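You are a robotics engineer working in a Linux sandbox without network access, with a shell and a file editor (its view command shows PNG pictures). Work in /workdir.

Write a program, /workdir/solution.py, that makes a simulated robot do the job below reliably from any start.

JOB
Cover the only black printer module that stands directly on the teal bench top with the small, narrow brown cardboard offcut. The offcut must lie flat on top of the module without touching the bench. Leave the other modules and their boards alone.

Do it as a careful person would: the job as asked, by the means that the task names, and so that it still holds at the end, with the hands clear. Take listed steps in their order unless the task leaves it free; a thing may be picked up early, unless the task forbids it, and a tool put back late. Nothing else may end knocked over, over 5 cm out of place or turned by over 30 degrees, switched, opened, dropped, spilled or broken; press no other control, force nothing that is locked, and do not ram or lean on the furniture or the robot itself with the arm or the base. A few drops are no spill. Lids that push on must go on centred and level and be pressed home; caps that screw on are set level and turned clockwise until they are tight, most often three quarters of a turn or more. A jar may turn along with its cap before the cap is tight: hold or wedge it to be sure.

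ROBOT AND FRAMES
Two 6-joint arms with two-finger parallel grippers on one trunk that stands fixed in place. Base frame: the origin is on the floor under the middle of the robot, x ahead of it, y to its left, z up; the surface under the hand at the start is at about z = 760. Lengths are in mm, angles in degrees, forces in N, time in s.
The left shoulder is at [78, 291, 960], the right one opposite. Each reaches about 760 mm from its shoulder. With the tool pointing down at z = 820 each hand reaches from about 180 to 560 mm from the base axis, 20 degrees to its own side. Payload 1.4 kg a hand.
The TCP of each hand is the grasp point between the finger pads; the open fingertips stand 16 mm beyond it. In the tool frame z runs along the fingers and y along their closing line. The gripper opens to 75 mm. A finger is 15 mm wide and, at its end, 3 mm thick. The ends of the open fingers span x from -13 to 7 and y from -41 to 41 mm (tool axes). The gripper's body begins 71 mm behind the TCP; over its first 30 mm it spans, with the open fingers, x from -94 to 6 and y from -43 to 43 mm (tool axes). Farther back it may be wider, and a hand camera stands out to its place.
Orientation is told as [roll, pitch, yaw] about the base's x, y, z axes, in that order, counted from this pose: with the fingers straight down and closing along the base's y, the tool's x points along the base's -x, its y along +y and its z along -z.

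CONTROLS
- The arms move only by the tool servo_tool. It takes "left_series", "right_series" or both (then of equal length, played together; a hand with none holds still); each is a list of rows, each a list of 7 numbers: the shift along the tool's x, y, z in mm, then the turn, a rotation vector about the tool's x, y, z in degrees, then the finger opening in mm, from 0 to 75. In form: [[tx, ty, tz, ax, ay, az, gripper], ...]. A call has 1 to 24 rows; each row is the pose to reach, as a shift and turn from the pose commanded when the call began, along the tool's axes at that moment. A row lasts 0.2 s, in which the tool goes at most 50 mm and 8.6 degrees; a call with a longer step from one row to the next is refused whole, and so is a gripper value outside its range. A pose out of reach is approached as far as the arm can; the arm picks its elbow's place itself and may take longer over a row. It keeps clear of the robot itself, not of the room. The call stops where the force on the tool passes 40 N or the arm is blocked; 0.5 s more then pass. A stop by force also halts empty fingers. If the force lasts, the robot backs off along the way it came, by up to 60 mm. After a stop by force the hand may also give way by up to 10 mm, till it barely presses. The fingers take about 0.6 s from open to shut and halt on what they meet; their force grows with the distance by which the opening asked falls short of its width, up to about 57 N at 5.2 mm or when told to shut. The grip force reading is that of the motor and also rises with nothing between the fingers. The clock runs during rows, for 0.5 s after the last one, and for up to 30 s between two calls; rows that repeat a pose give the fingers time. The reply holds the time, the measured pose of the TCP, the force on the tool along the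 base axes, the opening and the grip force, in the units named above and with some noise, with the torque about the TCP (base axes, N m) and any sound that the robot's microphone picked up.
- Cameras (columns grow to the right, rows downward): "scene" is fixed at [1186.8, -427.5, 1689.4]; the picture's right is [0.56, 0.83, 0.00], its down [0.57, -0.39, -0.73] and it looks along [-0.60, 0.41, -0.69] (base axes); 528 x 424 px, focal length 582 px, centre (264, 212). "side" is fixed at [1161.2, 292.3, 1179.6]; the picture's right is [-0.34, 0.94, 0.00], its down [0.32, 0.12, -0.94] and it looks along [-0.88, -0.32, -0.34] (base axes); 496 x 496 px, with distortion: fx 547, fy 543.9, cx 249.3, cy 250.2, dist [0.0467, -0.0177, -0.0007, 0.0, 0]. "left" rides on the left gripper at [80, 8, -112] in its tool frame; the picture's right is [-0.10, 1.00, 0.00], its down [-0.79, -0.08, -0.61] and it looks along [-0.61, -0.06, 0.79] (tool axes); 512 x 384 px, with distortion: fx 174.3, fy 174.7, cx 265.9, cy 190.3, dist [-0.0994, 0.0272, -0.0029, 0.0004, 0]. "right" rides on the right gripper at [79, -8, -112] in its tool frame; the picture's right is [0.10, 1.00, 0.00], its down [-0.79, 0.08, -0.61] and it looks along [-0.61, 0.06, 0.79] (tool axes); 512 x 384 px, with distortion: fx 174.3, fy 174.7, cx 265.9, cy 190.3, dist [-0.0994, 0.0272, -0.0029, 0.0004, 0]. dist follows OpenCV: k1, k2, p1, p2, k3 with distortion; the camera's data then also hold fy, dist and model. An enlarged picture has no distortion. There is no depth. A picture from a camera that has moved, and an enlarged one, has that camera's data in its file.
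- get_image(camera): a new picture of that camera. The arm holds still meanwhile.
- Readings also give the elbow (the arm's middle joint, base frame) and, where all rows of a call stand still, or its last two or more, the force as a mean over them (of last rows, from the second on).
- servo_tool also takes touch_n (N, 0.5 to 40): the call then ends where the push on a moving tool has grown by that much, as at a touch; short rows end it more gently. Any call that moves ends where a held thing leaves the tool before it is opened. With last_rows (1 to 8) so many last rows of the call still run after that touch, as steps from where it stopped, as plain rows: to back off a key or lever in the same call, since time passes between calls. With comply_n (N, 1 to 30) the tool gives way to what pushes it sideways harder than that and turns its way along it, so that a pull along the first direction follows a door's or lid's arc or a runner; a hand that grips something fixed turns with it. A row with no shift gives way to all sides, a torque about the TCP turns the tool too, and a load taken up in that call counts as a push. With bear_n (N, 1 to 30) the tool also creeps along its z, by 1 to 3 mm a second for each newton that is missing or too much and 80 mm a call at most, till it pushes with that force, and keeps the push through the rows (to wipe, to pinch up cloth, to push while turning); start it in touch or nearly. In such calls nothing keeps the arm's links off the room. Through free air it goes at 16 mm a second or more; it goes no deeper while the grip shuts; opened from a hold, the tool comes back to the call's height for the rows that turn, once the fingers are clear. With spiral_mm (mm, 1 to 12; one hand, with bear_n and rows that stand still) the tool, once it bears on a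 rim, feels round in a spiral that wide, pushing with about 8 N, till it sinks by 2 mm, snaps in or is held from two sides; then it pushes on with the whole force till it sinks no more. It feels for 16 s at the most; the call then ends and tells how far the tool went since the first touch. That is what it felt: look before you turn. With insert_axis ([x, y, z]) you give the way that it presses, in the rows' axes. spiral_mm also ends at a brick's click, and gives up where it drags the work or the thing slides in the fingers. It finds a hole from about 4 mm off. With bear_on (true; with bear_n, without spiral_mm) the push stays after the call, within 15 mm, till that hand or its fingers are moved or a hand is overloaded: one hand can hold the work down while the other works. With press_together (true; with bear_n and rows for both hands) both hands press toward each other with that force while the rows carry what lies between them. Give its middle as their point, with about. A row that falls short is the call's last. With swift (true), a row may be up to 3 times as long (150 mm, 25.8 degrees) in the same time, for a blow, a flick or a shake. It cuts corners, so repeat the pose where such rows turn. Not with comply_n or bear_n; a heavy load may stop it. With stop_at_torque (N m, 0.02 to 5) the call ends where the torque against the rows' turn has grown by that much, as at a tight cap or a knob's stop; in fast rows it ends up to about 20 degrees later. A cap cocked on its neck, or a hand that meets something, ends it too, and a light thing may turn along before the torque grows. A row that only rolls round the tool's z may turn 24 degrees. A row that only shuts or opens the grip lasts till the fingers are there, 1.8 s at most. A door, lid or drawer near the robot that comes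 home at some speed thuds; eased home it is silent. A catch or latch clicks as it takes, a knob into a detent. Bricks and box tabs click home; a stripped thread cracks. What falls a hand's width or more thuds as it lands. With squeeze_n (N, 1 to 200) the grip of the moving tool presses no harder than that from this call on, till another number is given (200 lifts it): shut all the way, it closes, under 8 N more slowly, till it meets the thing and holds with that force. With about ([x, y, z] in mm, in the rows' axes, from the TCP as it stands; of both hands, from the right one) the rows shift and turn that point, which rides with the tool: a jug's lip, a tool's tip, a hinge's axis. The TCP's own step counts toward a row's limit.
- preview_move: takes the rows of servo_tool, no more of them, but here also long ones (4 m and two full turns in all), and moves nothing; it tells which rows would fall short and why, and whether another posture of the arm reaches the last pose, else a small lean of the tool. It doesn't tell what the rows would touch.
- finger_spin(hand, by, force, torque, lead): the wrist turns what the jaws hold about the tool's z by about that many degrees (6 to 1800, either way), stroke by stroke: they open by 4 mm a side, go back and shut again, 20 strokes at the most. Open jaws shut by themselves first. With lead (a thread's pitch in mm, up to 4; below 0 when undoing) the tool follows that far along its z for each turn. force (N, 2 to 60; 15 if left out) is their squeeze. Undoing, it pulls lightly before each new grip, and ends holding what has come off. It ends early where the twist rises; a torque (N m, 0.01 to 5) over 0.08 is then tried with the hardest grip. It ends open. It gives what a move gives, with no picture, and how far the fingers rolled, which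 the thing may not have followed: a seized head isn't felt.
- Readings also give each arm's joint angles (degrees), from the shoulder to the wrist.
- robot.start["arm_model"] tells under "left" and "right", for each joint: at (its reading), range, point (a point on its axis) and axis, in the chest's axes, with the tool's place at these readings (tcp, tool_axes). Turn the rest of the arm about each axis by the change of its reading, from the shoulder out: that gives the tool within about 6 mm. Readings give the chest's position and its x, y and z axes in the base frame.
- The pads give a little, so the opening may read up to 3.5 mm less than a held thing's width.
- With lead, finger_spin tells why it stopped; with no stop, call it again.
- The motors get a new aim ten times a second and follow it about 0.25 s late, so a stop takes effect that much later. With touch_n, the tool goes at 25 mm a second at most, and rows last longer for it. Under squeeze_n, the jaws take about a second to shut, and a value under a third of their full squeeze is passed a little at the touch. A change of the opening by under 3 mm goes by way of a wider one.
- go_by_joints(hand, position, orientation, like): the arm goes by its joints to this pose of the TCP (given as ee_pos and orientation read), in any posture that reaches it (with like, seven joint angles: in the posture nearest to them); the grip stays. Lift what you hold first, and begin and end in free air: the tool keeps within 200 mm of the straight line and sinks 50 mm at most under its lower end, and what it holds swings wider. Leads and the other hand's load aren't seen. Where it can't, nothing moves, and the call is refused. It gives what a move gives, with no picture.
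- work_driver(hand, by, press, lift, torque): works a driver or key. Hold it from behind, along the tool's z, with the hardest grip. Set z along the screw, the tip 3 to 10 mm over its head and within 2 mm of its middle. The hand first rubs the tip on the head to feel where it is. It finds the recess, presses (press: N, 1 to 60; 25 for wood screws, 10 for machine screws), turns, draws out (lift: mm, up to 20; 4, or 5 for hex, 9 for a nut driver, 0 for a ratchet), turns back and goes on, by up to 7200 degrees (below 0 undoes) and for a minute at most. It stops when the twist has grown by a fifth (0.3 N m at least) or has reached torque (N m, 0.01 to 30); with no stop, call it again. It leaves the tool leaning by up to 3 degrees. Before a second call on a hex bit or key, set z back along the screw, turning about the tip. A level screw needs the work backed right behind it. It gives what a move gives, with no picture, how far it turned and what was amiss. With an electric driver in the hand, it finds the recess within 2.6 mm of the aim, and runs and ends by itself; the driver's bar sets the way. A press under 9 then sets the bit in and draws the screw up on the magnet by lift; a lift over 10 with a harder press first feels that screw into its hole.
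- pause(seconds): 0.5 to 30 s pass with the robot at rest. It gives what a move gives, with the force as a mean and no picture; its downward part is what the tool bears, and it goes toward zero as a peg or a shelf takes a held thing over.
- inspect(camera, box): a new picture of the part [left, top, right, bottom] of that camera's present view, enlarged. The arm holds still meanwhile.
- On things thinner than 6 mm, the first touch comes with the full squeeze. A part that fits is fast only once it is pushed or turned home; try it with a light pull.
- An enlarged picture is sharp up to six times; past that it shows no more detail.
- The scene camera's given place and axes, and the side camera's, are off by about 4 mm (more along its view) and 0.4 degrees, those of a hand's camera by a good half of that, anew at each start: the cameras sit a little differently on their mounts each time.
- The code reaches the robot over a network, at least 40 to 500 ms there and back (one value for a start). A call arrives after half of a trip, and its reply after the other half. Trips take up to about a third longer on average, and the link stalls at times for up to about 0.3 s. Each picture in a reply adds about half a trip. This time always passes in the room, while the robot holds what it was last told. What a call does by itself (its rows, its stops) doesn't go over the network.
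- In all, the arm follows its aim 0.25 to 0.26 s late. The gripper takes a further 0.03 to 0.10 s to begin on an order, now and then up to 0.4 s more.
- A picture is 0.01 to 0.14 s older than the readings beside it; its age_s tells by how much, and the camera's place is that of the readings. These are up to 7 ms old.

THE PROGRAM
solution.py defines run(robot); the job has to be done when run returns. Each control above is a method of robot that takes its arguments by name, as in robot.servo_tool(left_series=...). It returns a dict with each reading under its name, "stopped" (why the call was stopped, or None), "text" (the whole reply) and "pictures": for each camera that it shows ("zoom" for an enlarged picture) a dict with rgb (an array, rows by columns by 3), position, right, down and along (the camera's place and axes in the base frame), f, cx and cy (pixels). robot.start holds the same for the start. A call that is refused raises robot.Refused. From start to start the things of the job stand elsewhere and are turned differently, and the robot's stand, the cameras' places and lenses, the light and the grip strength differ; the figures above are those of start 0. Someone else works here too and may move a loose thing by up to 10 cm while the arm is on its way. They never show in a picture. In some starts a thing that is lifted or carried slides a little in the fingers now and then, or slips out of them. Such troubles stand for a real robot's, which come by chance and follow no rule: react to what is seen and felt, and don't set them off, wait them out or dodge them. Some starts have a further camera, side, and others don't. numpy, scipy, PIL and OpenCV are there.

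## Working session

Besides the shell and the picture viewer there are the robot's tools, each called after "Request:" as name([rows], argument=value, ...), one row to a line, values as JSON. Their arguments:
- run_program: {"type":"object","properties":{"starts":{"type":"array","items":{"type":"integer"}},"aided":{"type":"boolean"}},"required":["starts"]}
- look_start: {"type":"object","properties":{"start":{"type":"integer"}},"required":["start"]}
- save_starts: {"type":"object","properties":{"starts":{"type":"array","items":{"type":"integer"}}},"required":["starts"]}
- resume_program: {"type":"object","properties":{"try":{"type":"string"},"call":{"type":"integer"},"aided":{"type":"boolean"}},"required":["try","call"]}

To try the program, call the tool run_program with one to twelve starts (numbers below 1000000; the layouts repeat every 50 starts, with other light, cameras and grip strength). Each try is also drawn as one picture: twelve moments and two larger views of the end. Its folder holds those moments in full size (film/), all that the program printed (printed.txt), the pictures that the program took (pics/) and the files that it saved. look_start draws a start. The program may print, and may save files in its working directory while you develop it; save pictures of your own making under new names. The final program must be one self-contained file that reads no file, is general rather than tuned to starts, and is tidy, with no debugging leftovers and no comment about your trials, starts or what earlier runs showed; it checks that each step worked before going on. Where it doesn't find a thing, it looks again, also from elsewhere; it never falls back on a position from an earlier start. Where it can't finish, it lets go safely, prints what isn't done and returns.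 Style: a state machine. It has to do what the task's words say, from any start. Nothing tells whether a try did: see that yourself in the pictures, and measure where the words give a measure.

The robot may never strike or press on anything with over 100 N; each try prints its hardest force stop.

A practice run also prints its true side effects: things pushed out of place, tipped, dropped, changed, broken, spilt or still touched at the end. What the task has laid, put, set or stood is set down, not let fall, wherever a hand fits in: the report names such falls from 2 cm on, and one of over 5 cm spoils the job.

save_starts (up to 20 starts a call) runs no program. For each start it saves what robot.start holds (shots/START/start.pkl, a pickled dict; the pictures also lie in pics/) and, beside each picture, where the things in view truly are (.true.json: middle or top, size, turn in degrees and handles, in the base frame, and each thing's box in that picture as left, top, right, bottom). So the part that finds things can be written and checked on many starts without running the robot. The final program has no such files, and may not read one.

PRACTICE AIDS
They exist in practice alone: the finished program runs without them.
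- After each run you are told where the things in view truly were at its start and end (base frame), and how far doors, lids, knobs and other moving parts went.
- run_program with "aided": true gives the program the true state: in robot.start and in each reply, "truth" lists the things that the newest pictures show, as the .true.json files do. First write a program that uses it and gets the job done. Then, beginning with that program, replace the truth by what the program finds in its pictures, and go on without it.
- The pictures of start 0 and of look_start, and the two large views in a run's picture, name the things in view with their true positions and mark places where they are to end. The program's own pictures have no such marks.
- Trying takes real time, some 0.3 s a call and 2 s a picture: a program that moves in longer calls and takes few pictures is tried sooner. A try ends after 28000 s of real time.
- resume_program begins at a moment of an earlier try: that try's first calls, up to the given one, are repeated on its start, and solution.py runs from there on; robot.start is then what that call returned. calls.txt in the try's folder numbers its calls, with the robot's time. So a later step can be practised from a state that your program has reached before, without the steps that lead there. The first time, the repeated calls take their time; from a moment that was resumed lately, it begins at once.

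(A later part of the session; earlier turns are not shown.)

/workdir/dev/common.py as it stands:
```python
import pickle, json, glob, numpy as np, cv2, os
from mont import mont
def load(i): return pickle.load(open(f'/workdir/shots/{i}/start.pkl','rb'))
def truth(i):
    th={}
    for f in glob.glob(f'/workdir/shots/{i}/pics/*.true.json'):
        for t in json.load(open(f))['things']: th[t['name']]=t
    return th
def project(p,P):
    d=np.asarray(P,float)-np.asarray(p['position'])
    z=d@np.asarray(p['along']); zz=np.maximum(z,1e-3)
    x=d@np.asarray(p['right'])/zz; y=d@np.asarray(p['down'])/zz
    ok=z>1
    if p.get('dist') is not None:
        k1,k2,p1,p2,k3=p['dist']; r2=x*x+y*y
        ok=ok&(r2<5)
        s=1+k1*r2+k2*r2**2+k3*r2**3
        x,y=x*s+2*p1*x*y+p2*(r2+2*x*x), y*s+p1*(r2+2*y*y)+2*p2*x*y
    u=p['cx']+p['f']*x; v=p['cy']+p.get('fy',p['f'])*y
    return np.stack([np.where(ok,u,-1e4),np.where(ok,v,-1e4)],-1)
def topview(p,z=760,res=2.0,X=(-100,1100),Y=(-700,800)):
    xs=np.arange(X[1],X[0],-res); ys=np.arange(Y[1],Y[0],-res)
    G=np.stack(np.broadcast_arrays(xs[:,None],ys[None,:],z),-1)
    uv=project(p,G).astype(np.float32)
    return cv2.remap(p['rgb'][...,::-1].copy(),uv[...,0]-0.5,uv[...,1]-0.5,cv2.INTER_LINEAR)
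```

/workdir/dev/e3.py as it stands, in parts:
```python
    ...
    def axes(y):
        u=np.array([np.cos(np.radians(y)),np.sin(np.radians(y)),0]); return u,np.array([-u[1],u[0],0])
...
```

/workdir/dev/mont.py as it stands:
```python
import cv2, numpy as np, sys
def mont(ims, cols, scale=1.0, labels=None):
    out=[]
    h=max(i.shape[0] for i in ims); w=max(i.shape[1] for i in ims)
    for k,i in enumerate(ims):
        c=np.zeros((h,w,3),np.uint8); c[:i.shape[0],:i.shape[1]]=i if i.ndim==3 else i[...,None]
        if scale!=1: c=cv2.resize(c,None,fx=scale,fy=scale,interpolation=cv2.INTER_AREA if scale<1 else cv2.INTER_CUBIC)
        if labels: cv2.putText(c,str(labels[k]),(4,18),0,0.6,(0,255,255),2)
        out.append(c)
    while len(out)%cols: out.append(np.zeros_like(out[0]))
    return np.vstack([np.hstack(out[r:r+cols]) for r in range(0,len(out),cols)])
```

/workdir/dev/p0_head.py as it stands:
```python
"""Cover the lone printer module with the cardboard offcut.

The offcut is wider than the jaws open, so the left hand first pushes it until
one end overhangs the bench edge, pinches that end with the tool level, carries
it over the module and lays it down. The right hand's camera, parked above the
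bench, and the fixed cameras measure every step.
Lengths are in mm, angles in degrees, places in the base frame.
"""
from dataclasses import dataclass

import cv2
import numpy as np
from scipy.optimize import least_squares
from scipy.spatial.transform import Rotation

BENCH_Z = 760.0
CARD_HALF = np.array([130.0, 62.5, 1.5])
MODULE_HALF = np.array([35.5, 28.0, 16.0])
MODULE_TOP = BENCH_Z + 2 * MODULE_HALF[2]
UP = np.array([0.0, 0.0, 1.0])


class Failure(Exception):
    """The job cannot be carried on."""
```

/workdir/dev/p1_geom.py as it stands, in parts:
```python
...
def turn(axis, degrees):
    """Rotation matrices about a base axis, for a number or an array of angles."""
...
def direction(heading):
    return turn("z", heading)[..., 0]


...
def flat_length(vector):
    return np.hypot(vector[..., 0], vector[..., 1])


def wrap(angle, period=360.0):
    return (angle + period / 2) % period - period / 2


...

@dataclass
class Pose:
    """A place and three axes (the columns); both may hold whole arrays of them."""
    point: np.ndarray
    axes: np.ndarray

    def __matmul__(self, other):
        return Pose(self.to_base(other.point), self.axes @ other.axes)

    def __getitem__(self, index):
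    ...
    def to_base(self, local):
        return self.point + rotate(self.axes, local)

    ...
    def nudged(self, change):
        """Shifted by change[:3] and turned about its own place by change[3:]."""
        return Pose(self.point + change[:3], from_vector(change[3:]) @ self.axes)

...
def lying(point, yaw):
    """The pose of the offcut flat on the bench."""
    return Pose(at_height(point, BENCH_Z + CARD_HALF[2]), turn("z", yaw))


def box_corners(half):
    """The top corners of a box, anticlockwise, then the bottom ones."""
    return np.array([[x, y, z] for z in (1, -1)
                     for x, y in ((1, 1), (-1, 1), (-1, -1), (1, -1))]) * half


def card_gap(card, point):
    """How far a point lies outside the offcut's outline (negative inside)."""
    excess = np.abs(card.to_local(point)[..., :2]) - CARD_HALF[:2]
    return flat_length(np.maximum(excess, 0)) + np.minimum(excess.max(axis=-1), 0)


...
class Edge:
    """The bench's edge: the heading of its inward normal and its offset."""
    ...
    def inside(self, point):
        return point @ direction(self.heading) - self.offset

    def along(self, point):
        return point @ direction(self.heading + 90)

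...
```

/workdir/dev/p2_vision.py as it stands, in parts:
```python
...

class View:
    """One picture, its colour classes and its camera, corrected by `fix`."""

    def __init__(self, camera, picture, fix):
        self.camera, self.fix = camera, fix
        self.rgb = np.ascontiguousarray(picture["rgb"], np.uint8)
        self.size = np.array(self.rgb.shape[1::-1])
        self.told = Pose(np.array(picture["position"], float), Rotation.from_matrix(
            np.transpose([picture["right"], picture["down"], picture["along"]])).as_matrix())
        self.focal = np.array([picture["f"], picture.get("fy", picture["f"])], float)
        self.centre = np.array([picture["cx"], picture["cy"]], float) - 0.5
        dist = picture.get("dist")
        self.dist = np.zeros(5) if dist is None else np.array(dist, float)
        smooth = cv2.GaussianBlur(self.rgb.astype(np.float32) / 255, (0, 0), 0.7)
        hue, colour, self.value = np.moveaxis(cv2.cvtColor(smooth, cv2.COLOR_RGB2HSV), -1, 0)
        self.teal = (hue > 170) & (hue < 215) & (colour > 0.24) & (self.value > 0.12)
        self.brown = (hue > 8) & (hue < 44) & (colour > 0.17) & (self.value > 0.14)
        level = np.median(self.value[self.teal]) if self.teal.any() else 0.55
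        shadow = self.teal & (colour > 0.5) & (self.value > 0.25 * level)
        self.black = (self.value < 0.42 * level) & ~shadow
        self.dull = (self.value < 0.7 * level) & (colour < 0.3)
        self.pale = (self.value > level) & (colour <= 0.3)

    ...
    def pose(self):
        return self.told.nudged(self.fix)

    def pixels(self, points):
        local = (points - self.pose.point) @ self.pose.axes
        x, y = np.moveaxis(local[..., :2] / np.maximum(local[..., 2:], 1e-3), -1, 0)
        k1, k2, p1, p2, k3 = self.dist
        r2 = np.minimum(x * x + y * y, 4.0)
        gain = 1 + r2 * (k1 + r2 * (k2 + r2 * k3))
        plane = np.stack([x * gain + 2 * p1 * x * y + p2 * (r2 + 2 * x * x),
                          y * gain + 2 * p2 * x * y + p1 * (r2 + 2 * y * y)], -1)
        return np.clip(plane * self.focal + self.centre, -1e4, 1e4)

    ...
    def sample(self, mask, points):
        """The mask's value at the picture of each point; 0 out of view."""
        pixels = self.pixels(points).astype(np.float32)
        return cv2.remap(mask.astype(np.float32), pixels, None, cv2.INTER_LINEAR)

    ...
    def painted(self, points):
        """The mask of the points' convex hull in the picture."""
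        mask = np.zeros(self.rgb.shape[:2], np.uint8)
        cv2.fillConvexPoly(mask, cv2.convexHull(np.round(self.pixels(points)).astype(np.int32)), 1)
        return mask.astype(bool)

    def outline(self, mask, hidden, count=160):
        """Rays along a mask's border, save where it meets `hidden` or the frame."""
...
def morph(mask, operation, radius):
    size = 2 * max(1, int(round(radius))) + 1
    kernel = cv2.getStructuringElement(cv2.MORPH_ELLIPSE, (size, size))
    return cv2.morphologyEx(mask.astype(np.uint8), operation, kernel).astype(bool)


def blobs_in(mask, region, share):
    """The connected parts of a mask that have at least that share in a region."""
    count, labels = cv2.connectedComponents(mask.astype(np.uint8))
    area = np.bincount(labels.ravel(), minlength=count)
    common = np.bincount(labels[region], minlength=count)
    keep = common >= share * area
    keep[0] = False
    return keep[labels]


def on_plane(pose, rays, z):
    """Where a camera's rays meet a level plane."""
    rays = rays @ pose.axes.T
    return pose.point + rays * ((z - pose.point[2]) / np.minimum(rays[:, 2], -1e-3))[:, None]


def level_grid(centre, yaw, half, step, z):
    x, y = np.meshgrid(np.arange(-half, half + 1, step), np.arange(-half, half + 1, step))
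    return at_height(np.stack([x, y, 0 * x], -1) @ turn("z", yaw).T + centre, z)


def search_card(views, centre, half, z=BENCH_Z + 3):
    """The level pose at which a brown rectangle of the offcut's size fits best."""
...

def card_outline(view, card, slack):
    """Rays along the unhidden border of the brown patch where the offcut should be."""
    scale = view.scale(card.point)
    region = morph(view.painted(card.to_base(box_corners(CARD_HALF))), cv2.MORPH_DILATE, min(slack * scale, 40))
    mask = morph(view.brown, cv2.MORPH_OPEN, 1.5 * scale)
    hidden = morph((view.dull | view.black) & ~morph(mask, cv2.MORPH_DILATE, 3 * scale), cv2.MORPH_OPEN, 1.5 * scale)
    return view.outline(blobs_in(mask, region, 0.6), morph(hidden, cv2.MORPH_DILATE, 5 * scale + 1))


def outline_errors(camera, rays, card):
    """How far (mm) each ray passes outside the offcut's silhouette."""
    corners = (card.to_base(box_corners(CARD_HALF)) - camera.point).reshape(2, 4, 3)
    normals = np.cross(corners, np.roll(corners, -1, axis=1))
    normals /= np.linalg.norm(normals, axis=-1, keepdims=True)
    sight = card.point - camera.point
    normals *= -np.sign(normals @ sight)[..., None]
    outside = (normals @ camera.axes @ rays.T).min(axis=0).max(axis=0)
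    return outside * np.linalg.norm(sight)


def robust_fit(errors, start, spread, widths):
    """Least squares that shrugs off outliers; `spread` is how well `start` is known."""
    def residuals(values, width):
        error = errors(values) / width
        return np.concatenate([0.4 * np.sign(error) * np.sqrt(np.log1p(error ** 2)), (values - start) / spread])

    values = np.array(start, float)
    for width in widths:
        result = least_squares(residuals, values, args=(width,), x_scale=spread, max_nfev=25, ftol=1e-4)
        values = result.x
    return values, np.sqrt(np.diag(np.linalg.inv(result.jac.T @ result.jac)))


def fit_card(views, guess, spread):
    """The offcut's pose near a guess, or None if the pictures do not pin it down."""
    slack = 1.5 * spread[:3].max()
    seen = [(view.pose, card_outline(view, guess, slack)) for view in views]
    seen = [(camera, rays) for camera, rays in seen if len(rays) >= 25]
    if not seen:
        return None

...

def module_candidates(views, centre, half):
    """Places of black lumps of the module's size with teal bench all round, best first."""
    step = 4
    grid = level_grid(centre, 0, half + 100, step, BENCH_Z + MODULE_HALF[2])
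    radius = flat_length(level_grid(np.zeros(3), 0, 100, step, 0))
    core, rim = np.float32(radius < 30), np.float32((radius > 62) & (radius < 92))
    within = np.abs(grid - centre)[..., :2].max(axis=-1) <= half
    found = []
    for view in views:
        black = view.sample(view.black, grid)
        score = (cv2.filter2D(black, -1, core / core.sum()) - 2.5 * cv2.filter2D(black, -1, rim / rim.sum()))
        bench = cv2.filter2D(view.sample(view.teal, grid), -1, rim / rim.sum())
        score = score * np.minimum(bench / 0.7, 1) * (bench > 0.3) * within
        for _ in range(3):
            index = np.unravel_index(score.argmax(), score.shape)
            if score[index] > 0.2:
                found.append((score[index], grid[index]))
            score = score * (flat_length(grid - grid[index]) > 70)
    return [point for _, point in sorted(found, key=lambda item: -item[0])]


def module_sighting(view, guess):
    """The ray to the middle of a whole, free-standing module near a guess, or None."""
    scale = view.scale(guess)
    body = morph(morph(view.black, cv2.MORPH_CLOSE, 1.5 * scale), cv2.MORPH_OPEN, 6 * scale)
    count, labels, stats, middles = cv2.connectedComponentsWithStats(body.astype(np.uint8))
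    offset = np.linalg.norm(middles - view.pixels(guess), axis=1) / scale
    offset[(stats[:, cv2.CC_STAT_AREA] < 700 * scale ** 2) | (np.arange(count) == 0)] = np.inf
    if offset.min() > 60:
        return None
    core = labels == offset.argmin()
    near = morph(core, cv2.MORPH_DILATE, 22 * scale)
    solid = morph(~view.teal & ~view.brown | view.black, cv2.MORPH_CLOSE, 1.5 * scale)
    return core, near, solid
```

View /workdir/dev/m.png

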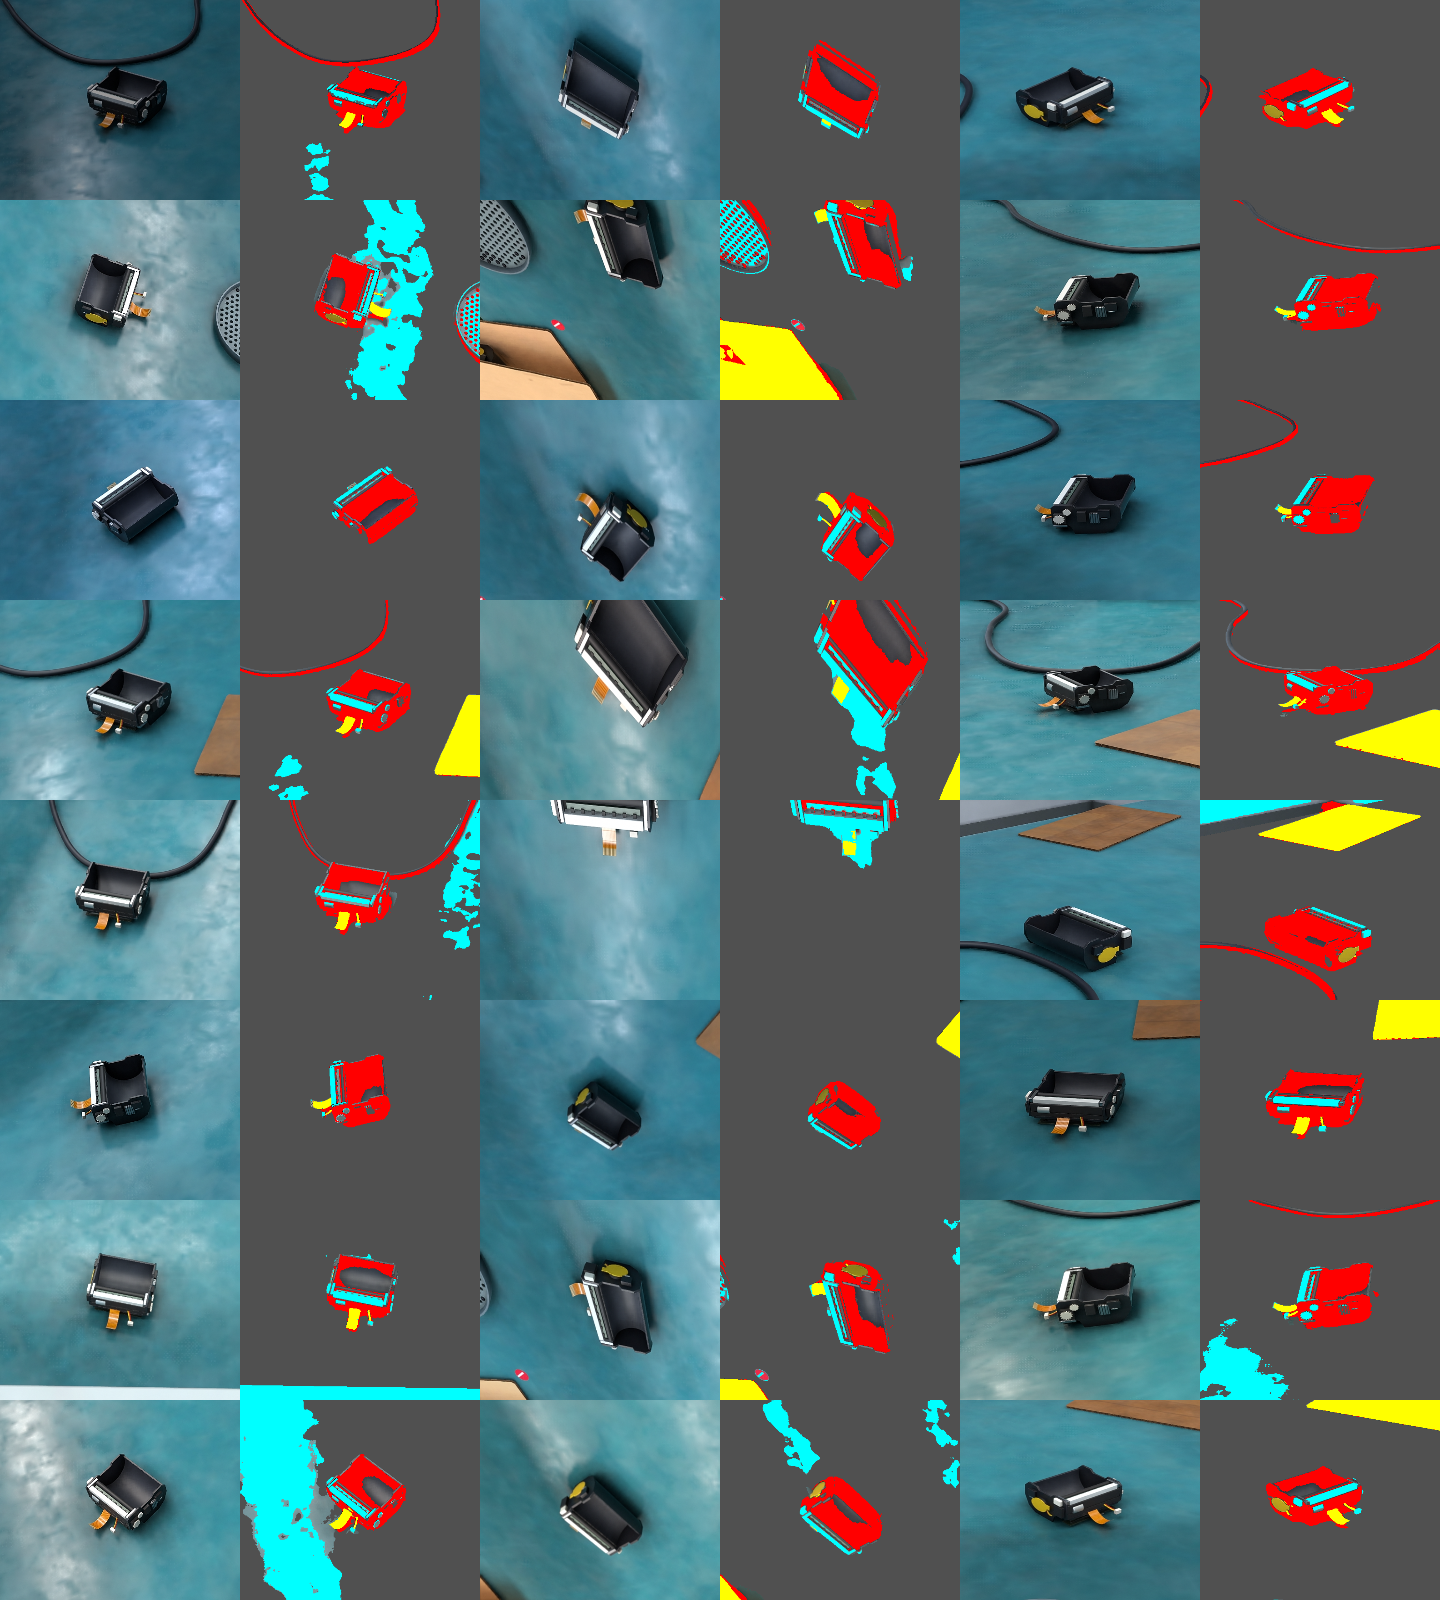

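```bash
cd /workdir/dev; python3 - <<'E'
s=open('p2_vision.py').read()
a=s.index('def card_outline'); b=s.index('def module_candidates'); c=s.index('def module_sighting')
head=s[:a]; cand=s[b:c]
head=head.replace('''    def __init__(self, camera, picture, fix):
        self.camera, self.fix = camera, fix
''','''    def __init__(self, camera, picture):
        self.camera = camera
''').replace("return self.told.nudged(self.fix)","return self.told.nudged(self.camera.fix)").replace('''    """One picture, its colour classes and its camera, corrected by `fix`."""''','''    """One picture with its colour classes and its camera's geometry."""''')
head=head.replace('''class View:''','''@dataclass
class Camera:
    """A camera's name, the correction to its told pose, and whether that is known yet."""
    name: str
    fix: np.ndarray
    aligned: bool = False


class View:''')
head=head.replace('''        local = (points - self.pose.point) @ self.pose.axes
''','''        pose = self.pose
        local = (points - pose.point) @ pose.axes
''')
head=head.replace('''def blobs_in(mask, region, share):
    """The connected parts of a mask that have at least that share in a region."""''','''def blobs_in(mask, region, least):
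    """The connected parts of a mask, of at least that area, that lie mostly in a region."""''').replace("keep = common >= share * area","keep = (common >= 0.6 * area) & (area >= least)")
new=head+'''def card_outline(view, card, slack):
    """Rays along the unhidden border of the brown patch where the offcut should be."""
    scale = view.scale(card.point)
    corners = card.to_base(box_corners(CARD_HALF))
    region = view.painted(corners[:, None] + box_corners(slack * np.array([0.8, 0.8, 0.5])))
    mask = blobs_in(morph(view.brown, cv2.MORPH_OPEN, 1.5 * scale), region, 500 * scale ** 2)
    hidden = (view.dull | view.black) & ~morph(mask, cv2.MORPH_DILATE, 3 * scale)
    hidden = morph(morph(hidden, cv2.MORPH_OPEN, 1.5 * scale), cv2.MORPH_DILATE, 5 * scale + 1)
    return view.outline(morph(mask, cv2.MORPH_DILATE, 1), hidden)


def outline_errors(camera, rays, card):
    """For each ray: how far it passes outside the offcut, which way, and where."""
    rays = rays @ camera.axes.T
    corners = (card.to_base(box_corners(CARD_HALF)) - camera.point).reshape(2, 4, 3)
    sides = np.roll(corners, -1, axis=1) - corners
    normals = np.cross(corners, sides)
    normals /= np.linalg.norm(normals, axis=-1, keepdims=True)
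    sight = card.point - camera.point
    normals *= -np.sign(normals @ sight)[..., None]
    outside = normals @ rays.T
    side = outside.min(axis=0).argmax(axis=0)
    layer = outside[:, side, np.arange(len(rays))].argmin(axis=0)
    normal, corner = normals[layer, side], corners[layer, side]
    across = np.cross(normal, sides[layer, side])
    depth = np.sum(corner * across, axis=1) / np.sum(rays * across, axis=1)
    distance = np.linalg.norm(sight)
    reach = rays * np.clip(depth, max(distance - 150, 20), distance + 150)[:, None]
    return np.sum(normal * reach, axis=1), normal, camera.point + reach


def sighting_errors(camera, ray, point):
    """The same for a ray that should pass through a point."""
    ray = camera.axes @ ray
    side = np.cross(ray, UP) / flat_length(ray)
    normals = np.array([side, np.cross(ray, side)])
    return normals @ (camera.point - point), normals, np.array([point, point])


def leverage(normals, places, pivot):
    """How errors along normals change as a body shifts and turns about its pivot."""
    return np.hstack([normals, np.radians(np.cross(places - pivot, normals))])


'''+cand+'''def module_sighting(view, guess):
    """The ray to the middle of a whole, free-standing module near a guess, or None."""
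    scale = view.scale(guess)
    lumps = morph(morph(view.black, cv2.MORPH_CLOSE, 3 * scale), cv2.MORPH_OPEN, 6 * scale)
    solid = np.zeros(lumps.shape, np.uint8)
    contours, _ = cv2.findContours(morph(view.black, cv2.MORPH_CLOSE, 4 * scale).astype(np.uint8),
                                   cv2.RETR_EXTERNAL, cv2.CHAIN_APPROX_SIMPLE)
    cv2.drawContours(solid, contours, -1, 1, cv2.FILLED)
    solid = morph(solid & (~view.teal | view.black) | lumps, cv2.MORPH_CLOSE, 1.5 * scale)
    contours, _ = cv2.findContours(morph(solid, cv2.MORPH_OPEN, 6.5 * scale).astype(np.uint8),
                                   cv2.RETR_EXTERNAL, cv2.CHAIN_APPROX_SIMPLE)
    expected = view.painted(guess + box_corners(MODULE_HALF)).sum()
    for contour in contours:
        hull = cv2.convexHull(contour)
        moments = cv2.moments(hull)
        framed = np.all((hull[:, 0] > 2) & (hull[:, 0] < view.size - 3))
        if not framed or not 0.55 < moments["m00"] / max(expected, 1) < 1.35:
            continue
        middle = np.array([moments["m10"], moments["m01"]]) / moments["m00"]
        body = cv2.fillConvexPoly(np.zeros(lumps.shape, np.uint8), hull, 1).astype(bool)
        rim = morph(body, cv2.MORPH_DILATE, 16 * scale) & ~morph(body, cv2.MORPH_DILATE, 6 * scale)
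        free = view.brown[rim].mean() < 0.1 and (view.teal | view.pale)[rim].mean() > 0.7
        close = np.linalg.norm(middle - view.pixels(guess)) < 45 * scale
        if free and close and view.black[body].mean() > 0.45:
            return view.rays([middle])[0]
    return None


def fit_edge(views, card):
    """The straight border of the teal top that faces the left shoulder, or None."""
    points = []
    for view in views:
        scale = view.scale(card.point)
        top = morph(morph(view.teal, cv2.MORPH_OPEN, 2 * scale), cv2.MORPH_CLOSE, 8 * scale)
        rays = view.outline(top, morph(view.brown, cv2.MORPH_DILATE, 6 * scale), 500)
        points.append(on_plane(view.pose, rays, BENCH_Z))
    points = np.concatenate(points)
    points = points[flat_length(points - card.point) < 600]
    best = (40, None)
    for heading in np.arange(-180, 180, 1.0):
        offsets = np.sort(points @ direction(heading))
        support = np.searchsorted(offsets, offsets + 7) - np.arange(len(offsets))
        score = (support - 2 * np.arange(len(offsets))) * (offsets > SHOULDER["left"] @ direction(heading))
        if len(score) and score.max() > best[0]:
            best = (score.max(), Edge(heading, offsets[score.argmax()] + 3.5))
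    edge = best[1]
    if edge is None:
        return None
    for width in (6, 4, 3):
        near = points[np.abs(edge.inside(points)) < width]
        if len(near) < 30 or np.ptp(edge.along(near)) < 150:
            return None
        heading = edge.heading - np.degrees(np.arctan(np.polyfit(edge.along(near), edge.inside(near), 1)[0]))
        edge = Edge(heading, np.mean(near @ direction(heading)))
    return edge


class Clutter:
    """Distance from each place on the bench to the nearest thing other than the offcut."""
    STEP, HALF, CENTRE = 5, 600, np.array([600.0, 0.0, 0.0])

    def __init__(self, view, card, edge):
        grid = level_grid(self.CENTRE, 0, self.HALF, self.STEP, BENCH_Z + 5)
        taken = view.sample(view.black | view.brown, grid) > 0.5
        taken &= (card_gap(card, grid) > 25) & (edge.inside(grid) > 25)
        self.distance = self.STEP * cv2.distanceTransform(np.uint8(~taken), cv2.DIST_L2, 3)

    def gap(self, points):
        index = np.round((points - self.CENTRE + self.HALF)[..., :2] / self.STEP).astype(int)
        index = np.clip(index, 0, len(self.distance) - 1)
        return self.distance[index[..., 1], index[..., 0]]


class Eyes:
    """All cameras. Every measurement also refines where each camera truly is."""
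    MOUNT_DOUBT = np.array([4.0, 4.0, 4.0, 0.4, 0.4, 0.4])
    HAND_DOUBT = np.array([8.0, 8.0, 8.0, 3.5, 3.5, 3.5])
    DRIFT = np.array([0.2, 0.2, 0.2, 0.02, 0.02, 0.02])

    def __init__(self, robot):
        self.robot = robot
        names = [name for name in ("scene", "side", "right", "left") if name in robot.start["pictures"]]
        self.cameras = {name: Camera(name, np.zeros(6), name not in SHOULDER) for name in names}
        self.slots = {name: slice(6 * k, 6 * k + 6) for k, name in enumerate(names)}
        self.doubt = np.diag(np.concatenate(
            [self.HAND_DOUBT if name in SHOULDER else self.MOUNT_DOUBT for name in names]) ** 2)
        self.fixed = [name for name in names if name not in SHOULDER]
        self.wide = {}

    def hand_moved(self, hand):
        """A hand's camera lies differently in each posture: forget what was known of it."""
        slot = self.slots[hand]
        self.doubt[slot, :] = self.doubt[:, slot] = 0
        self.doubt[slot, slot] = np.diag(self.HAND_DOUBT ** 2)
        self.cameras[hand] = Camera(hand, np.zeros(6))
        self.wide.pop(hand, None)

    def glance(self, name):
        """A new picture of a camera's whole view."""
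        self.wide[name] = View(self.cameras[name], self.robot.get_image(camera=name)["pictures"][name])
        return self.wide[name]

    def zoom(self, name, points, margin):
        """An enlarged picture round some points, or None where they are out of view."""
        wide = self.wide.get(name) or self.glance(name)
        points = np.atleast_2d(points)
        pixels = wide.pixels((points[:, None] + box_corners(margin * np.array([1, 1, 0.3]))).reshape(-1, 3))
        low = np.clip(pixels.min(axis=0), 0, wide.size).astype(int)
        high = np.clip(pixels.max(axis=0), 0, wide.size).astype(int)
        if np.any(high - low < 20):
            return None
        if np.max((high - low) / wide.size) > 0.75:
            return self.glance(name)
        reply = self.robot.inspect(camera=name, box=low.tolist() + high.tolist())
        return View(self.cameras[name], reply["pictures"]["zoom"])

    def outlines(self, names, guess, slack):
        """The offcut's outline in every one of these cameras that shows enough of it."""
        found = []
        for name in names:
            unsure = 0 if self.cameras[name].aligned else 0.12 * np.linalg.norm(
                guess.point - (self.wide.get(name) or self.glance(name)).pose.point)
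            view = self.zoom(name, guess.to_base(box_corners(CARD_HALF)), slack + unsure)
            rays = [] if view is None else card_outline(view, guess, slack + unsure)
            if len(rays) >= 30:
                found.append((view, rays))
        return found

    def sightings(self, names, guess):
        """Rays to the module from every one of these cameras that shows it whole."""
        views = [self.zoom(name, guess, 90) for name in names if self.cameras[name].aligned]
        rays = [(view, module_sighting(view, guess)) for view in views if view is not None]
        return [(view, ray) for view, ray in rays if ray is not None]

    def card(self, names, guess, spread):
        """The offcut's pose near a guess, or None."""
        return self.fit_card(self.outlines(names, guess, 15 + 1.5 * spread[:3].max()), guess, spread)

    def fit_card(self, outlines, guess, spread):
        """The pose that explains the outlines; cameras that disagree are left out."""
        while outlines:
            def terms(change, poses):
                card = guess.nudged(change)
                for (view, rays), pose in zip(outlines, poses):
                    errors, normals, places = outline_errors(pose, rays, card)
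                    yield errors, normals, places, -leverage(normals, places, card.point)

            views = [view for view, _ in outlines]
            state, doubt, errors = self.solve(views, terms, spread, np.geomspace(50, 1.5, 24))
            merit = [np.mean(np.abs(error) < 2.5) - 2 * np.mean(error > 5) for error in errors]
            if min(merit) < 0.5:
                outlines = [item for k, item in enumerate(outlines) if k != np.argmin(merit)]
                continue
            sigma = np.sqrt(np.diag(doubt)[:6])
            if sigma[:3].max() > 7 or sigma[3:].max() > 1.5:
                return None
            self.commit(views, state, doubt)
            return guess.nudged(state[:6])
        return None

    def module(self, names, guess):
        """The middle of the module near a guess, or None."""
        sightings = self.sightings(names, guess)
        if not any(view.camera.name != "side" for view, _ in sightings):
            return None

        def terms(change, poses):
            for (view, ray), pose in zip(sightings, poses):
                errors, normals, places = sighting_errors(pose, ray, guess + change[:3])
                yield errors, normals, places, -leverage(normals, places, places)

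        views = [view for view, _ in sightings]
        state, doubt, errors = self.solve(views, terms, np.array([50, 50, 0.1, 1, 1, 1]), np.geomspace(50, 4, 8))
        if np.median([np.linalg.norm(error) for error in errors]) > 8:
            return None
        self.commit(views, state, doubt)
        return guess + state[:3]

    def solve(self, views, terms, spread, widths):
        """Robust Gauss-Newton over a thing's change of pose and all cameras' corrections."""
        start = np.concatenate([np.zeros(6)] + [camera.fix for camera in self.cameras.values()])
        drift = np.diag(np.tile(self.DRIFT, len(self.cameras)) ** 2)
        prior = block_diag(np.diag(spread ** -2.0), np.linalg.inv(self.doubt + drift))
        state = start.copy()
        for width in widths:
            normal, pull, errors = prior.copy(), prior @ (start - state), []
            poses = [view.told.nudged(state[6:][self.slots[view.camera.name]]) for view in views]
            for view, pose, (error, ways, places, slope) in zip(views, poses, terms(state[:6], poses)):
                rows = np.zeros((len(error), len(state)))
                rows[:, :6] = slope
                rows[:, 6:][:, self.slots[view.camera.name]] = leverage(ways, places, pose.point)
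                weight = 1 / (max(3.0, 0.5 * width) * (1 + (error / width / 1.5) ** 2)) ** 2
                normal += rows.T * weight @ rows
                pull -= rows.T @ (weight * error)
                errors.append(error)
            state += np.linalg.solve(normal, pull)
        return state, np.linalg.inv(normal), errors

    def commit(self, views, state, doubt):
        self.doubt = doubt[6:, 6:]
        for name, camera in self.cameras.items():
            camera.fix = state[6:][self.slots[name]]
        for view in views:
            view.camera.aligned = True


'''
open('p2_vision.py','w').write(new)
s=open('p0_head.py').read()
s=s.replace("from scipy.optimize import least_squares","from scipy.linalg import block_diag").replace('''UP = np''','''SHOULDER = {"left": np.array([60.0, 300.0, 960.0]), "right": np.array([60.0, -300.0, 960.0])}
UP = np''')
open('p0_head.py','w').write(s)
E
sed -i 's/cv2.convexHull(np.round(self.pixels(points))/cv2.convexHull(np.round(self.pixels(points.reshape(-1, 3)))/' p2_vision.py
cat p0_head.py p1_geom.py p2_vision.py > sol.py; cat > t2.py <<'E'
from sol import *
import common, glob, pickle, time
np.set_printoptions(precision=1,suppress=True,linewidth=200)
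class Fake:
    def __init__(s,D): s.D=D; s.start=D['start']; s.key='_card'
    def get_image(s,camera): return s.D[camera]
    def inspect(s,camera,box): return s.D[camera+s.key] if s.key else {'pictures':{'zoom':s.D[camera]['pictures'][camera]}}
for f in sorted(glob.glob('../runs/010*/data.pkl')):
    D=pickle.load(open(f,'rb')); T={t['name']:t for t in D['start']['truth']}
    c=T['cardboard offcut']; true=lying(c['centre'],c['yaw']); m=T['printer module']
    r=Fake(D); E=Eyes(r); names=['scene','side','right']; t0=time.time()
    g=search_card([E.glance('scene')],np.array([550.,0,760]),450); t1=time.time()
    card=E.card(names,g,np.array([15,15,.1,.02,.02,5])); t2=time.time()
    cands=module_candidates([E.wide['right'],E.wide['scene']],np.array([600.,-100,776]),400); r.key='_module'; t3=time.time()
    per=[(v.camera.name,((on_plane(v.pose,ray[None],776)[0]-m['centre'])@turn('z',m['yaw']))[:2]) for v,ray in E.sightings(names,cands[0])]
    mod=E.module(names,cands[0]); t4=time.time()
    e=fit_edge([E.wide['right']],card); e2=fit_edge([E.wide['scene']],card); t5=time.time()
    print(f.split('/')[2][4:],'card',(card.point-true.point),wrap(card.yaw-true.yaw,180).round(1),'cands',[(x-m['centre'])[:2].round().tolist() for x in cands],'\n    mod',None if mod is None else ((mod-(card.point-true.point)-m['centre'])@turn('z',m['yaw']))[:2],per,'\n    edge',[None if x is None else (round(float(x.heading),1),round(float(x.offset),1),round(float(x.inside(card.point)),1)) for x in (e,e2)],np.diff([t0,t1,t2,t3,t4,t5]).round(2).tolist())
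E
python3 t2.py
```

```text
start1 card [-3.3  0.9 -0. ] 0.7 cands [[-1.0, 18.0], [-5.0, -2.0], [139.0, -250.0], [-157.0, 386.0]] 
    mod [  2.1 -10.3] [('scene', array([ -4.3, -10.3])), ('side', array([ 3.6, -9.2])), ('right', array([  2.5, -15.9]))] 
    edge [None, (-44.8, 180.5, 134.8)] [1.26, 0.14, 0.22, 0.4, 0.05]
start12 card [-3.3  3.2  0. ] 0.2 cands [[-81.0, 3.0], [-1.0, 27.0], [-345.0, 171.0]] 
    mod None [] 
    edge [(-48.4, 197.7, 97.5), (-45.0, 228.2, 105.6)] [1.18, 0.16, 0.22, 0.31, 0.06]
start18 card [-4.7  2.8 -0. ] 0.2 cands [[-12.0, 15.0], [12.0, 19.0], [-112.0, 491.0]] 
    mod [  1.1 -10.2] [('scene', array([  5.3, -15.7])), ('side', array([  0.4, -11.1])), ('right', array([ 10.7, -14.1]))] 
    edge [None, None] [1.0, 0.11, 0.22, 0.34, 0.04]
start2 card [-3.5 -3.2 -0. ] 0.6 cands [[-20.0, 5.0], [-12.0, 1.0]] 
    mod [-2.3 -9.9] [('scene', array([  0.2, -12.9])), ('side', array([  4.3, -14.9]))] 
    edge [(-45.1, 183.6, 104.1), None] [1.16, 0.14, 0.23, 0.36, 0.04]
start24 card [ 4.9 -1.3  0. ] -0.0 cands [[-8.0, -27.0], [172.0, -267.0], [456.0, 85.0]] 
    mod [ -1.6 -12.6] [('scene', array([-0.4, -9.7])), ('side', array([  5.6, -12.1]))] 
    edge [None, (-44.9, 136.8, 81.1)] [1.17, 0.14, 0.24, 0.35, 0.05]
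start28 card [ 5.4 -4.1  0. ] -0.2 cands [[-8.0, -21.0], [0.0, 3.0], [-8.0, -457.0], [-440.0, 115.0], [0.0, -429.0]] 
    mod [ 0.1 -9.7] [('scene', array([ 2.3, -4.4])), ('side', array([ 2.9, -1. ])), ('right', array([ 4.8, -6.6]))] 
    edge [None, None] [1.19, 0.15, 0.26, 0.37, 0.04]
start5 card [-2.9  3.7  0. ] -0.5 cands [[3.0, 21.0], [-21.0, 21.0]] 
    mod [ 0.9 -8.6] [('side', array([ -7.3, -13.8])), ('right', array([  5.1, -15.6]))] 
    edge [None, (-45.0, 182.4, 75.5)] [1.13, 0.12, 0.23, 0.28, 0.05]
start7 card [2.8 1.1 0. ] -1.0 cands [[-9.0, 10.0], [-25.0, -6.0], [-1.0, -302.0], [-341.0, 282.0]] 
    mod [  1.1 -12.6] [('scene', array([ -2.4, -10. ])), ('side', array([ 3. , -5.6])), ('right', array([  1.5, -16. ]))] 
    edge [(-45.4, 230.0, 159.0), (-45.5, 229.3, 158.7)] [1.26, 0.14, 0.25, 0.39, 0.05]
```

```bash
cd /workdir/dev; ls -la; cat p0_head.py p1_geom.py
```

```text
total 8484
drwxr-xr-x 2 agent agent    4096 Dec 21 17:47 .
drwxr-xr-x 7 agent agent    4096 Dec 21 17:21 ..
-rw-r--r-- 1 agent agent    4309 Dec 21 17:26 base.py
-rw-r--r-- 1 agent agent    1312 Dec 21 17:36 col.py
-rw-r--r-- 1 agent agent    1150 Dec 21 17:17 common.py
-rw-r--r-- 1 agent agent    1203 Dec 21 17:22 e1.py
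-rw-r--r-- 1 agent agent    1411 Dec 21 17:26 e2.py
-rw-r--r-- 1 agent agent    1533 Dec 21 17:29 e3.py
-rw-r--r-- 1 agent agent     553 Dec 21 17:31 e4.py
-rw-r--r-- 1 agent agent    1091 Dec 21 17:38 e5.py
-rw-r--r-- 1 agent agent     515 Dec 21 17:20 kin.py
-rw-r--r-- 1 agent agent 1723935 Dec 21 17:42 m.png
-rw-r--r-- 1 agent agent 3246395 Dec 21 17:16 m_scene.png
-rw-r--r-- 1 agent agent 3586019 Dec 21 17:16 m_side.png
-rw-r--r-- 1 agent agent     639 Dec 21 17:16 mont.py
-rw-r--r-- 1 agent agent     900 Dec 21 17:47 p0_head.py
-rw-r--r-- 1 agent agent    3553 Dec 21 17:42 p1_geom.py
-rw-r--r-- 1 agent agent   20160 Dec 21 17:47 p2_vision.py
-rw-r--r-- 1 agent agent     499 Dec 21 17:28 pv.py
-rw-r--r-- 1 agent agent   24613 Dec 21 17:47 sol.py
-rw-r--r-- 1 agent agent    1822 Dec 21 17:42 t1.py
-rw-r--r-- 1 agent agent    1671 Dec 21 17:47 t2.py
"""Cover the lone printer module with the cardboard offcut.

The offcut is wider than the jaws open, so the left hand first pushes it until
one end overhangs the bench edge, pinches that end with the tool level, carries
it over the module and lays it down. The right hand's camera, parked above the
bench, and the fixed cameras measure every step.
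Lengths are in mm, angles in degrees, places in the base frame.
"""
from dataclasses import dataclass

import cv2
import numpy as np
from scipy.linalg import block_diag
from scipy.spatial.transform import Rotation

BENCH_Z = 760.0
CARD_HALF = np.array([130.0, 62.5, 1.5])
MODULE_HALF = np.array([35.5, 28.0, 16.0])
MODULE_TOP = BENCH_Z + 2 * MODULE_HALF[2]
SHOULDER = {"left": np.array([60.0, 300.0, 960.0]), "right": np.array([60.0, -300.0, 960.0])}
UP = np.array([0.0, 0.0, 1.0])


class Failure(Exception):
    """The job cannot be carried on."""


# ---------------------------------------------------------------- geometry

def turn(axis, degrees):
    """Rotation matrices about a base axis, for a number or an array of angles."""
    angle = np.radians(np.asarray(degrees, float))
    k = "xyz".index(axis)
    i, j = (k + 1) % 3, (k + 2) % 3
    matrix = np.zeros(angle.shape + (3, 3))
    matrix[..., k, k] = 1
    matrix[..., i, i] = matrix[..., j, j] = np.cos(angle)
    matrix[..., j, i] = np.sin(angle)
    matrix[..., i, j] = -np.sin(angle)
    return matrix


def from_vector(degrees):
    return Rotation.from_rotvec(degrees, degrees=True).as_matrix()


def to_vector(matrix):
    return Rotation.from_matrix(matrix).as_rotvec(degrees=True)


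def rotate(matrix, vector):
    return (matrix @ np.asarray(vector, float)[..., None])[..., 0]


def direction(heading):
    return turn("z", heading)[..., 0]


def heading_of(vector):
    return np.degrees(np.arctan2(vector[..., 1], vector[..., 0]))


def flat_length(vector):
    return np.hypot(vector[..., 0], vector[..., 1])


def wrap(angle, period=360.0):
    return (angle + period / 2) % period - period / 2


def at_height(point, z):
    point = np.array(point, float)
    point[..., 2] = z
    return point


def combinations(*values):
    return [grid.ravel() for grid in np.meshgrid(*values, indexing="ij")]


@dataclass
class Pose:
    """A place and three axes (the columns); both may hold whole arrays of them."""
    point: np.ndarray
    axes: np.ndarray

    def __matmul__(self, other):
        return Pose(self.to_base(other.point), self.axes @ other.axes)

    def __getitem__(self, index):
        return Pose(self.point[index], self.axes[index])

    def inverse(self):
        back = np.swapaxes(self.axes, -1, -2)
        return Pose(-rotate(back, self.point), back)

    def to_base(self, local):
        return self.point + rotate(self.axes, local)

    def to_local(self, point):
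        return self.inverse().to_base(point)

    def shifted(self, shift):
        return Pose(self.point + shift, self.axes)

    def nudged(self, change):
        """Shifted by change[:3] and turned about its own place by change[3:]."""
        return Pose(self.point + change[:3], from_vector(change[3:]) @ self.axes)

    @property
    def yaw(self):
        return heading_of(self.axes[..., 0])

    @property
    def tilt(self):
        return np.degrees(np.arccos(np.clip(self.axes[..., 2, 2], -1, 1)))


def lying(point, yaw):
    """The pose of the offcut flat on the bench."""
    return Pose(at_height(point, BENCH_Z + CARD_HALF[2]), turn("z", yaw))


def box_corners(half):
    """The top corners of a box, anticlockwise, then the bottom ones."""
    return np.array([[x, y, z] for z in (1, -1)
                     for x, y in ((1, 1), (-1, 1), (-1, -1), (1, -1))]) * half


def card_gap(card, point):
    """How far a point lies outside the offcut's outline (negative inside)."""
    excess = np.abs(card.to_local(point)[..., :2]) - CARD_HALF[:2]
    return flat_length(np.maximum(excess, 0)) + np.minimum(excess.max(axis=-1), 0)


@dataclass
class Edge:
    """The bench's edge: the heading of its inward normal and its offset."""
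    heading: float
    offset: float

    def inside(self, point):
        return point @ direction(self.heading) - self.offset

    def along(self, point):
        return point @ direction(self.heading + 90)

    def place(self, along, inside):
        frame = np.stack(np.broadcast_arrays(self.offset + inside, along, BENCH_Z), -1)
        return rotate(turn("z", self.heading), frame)
```

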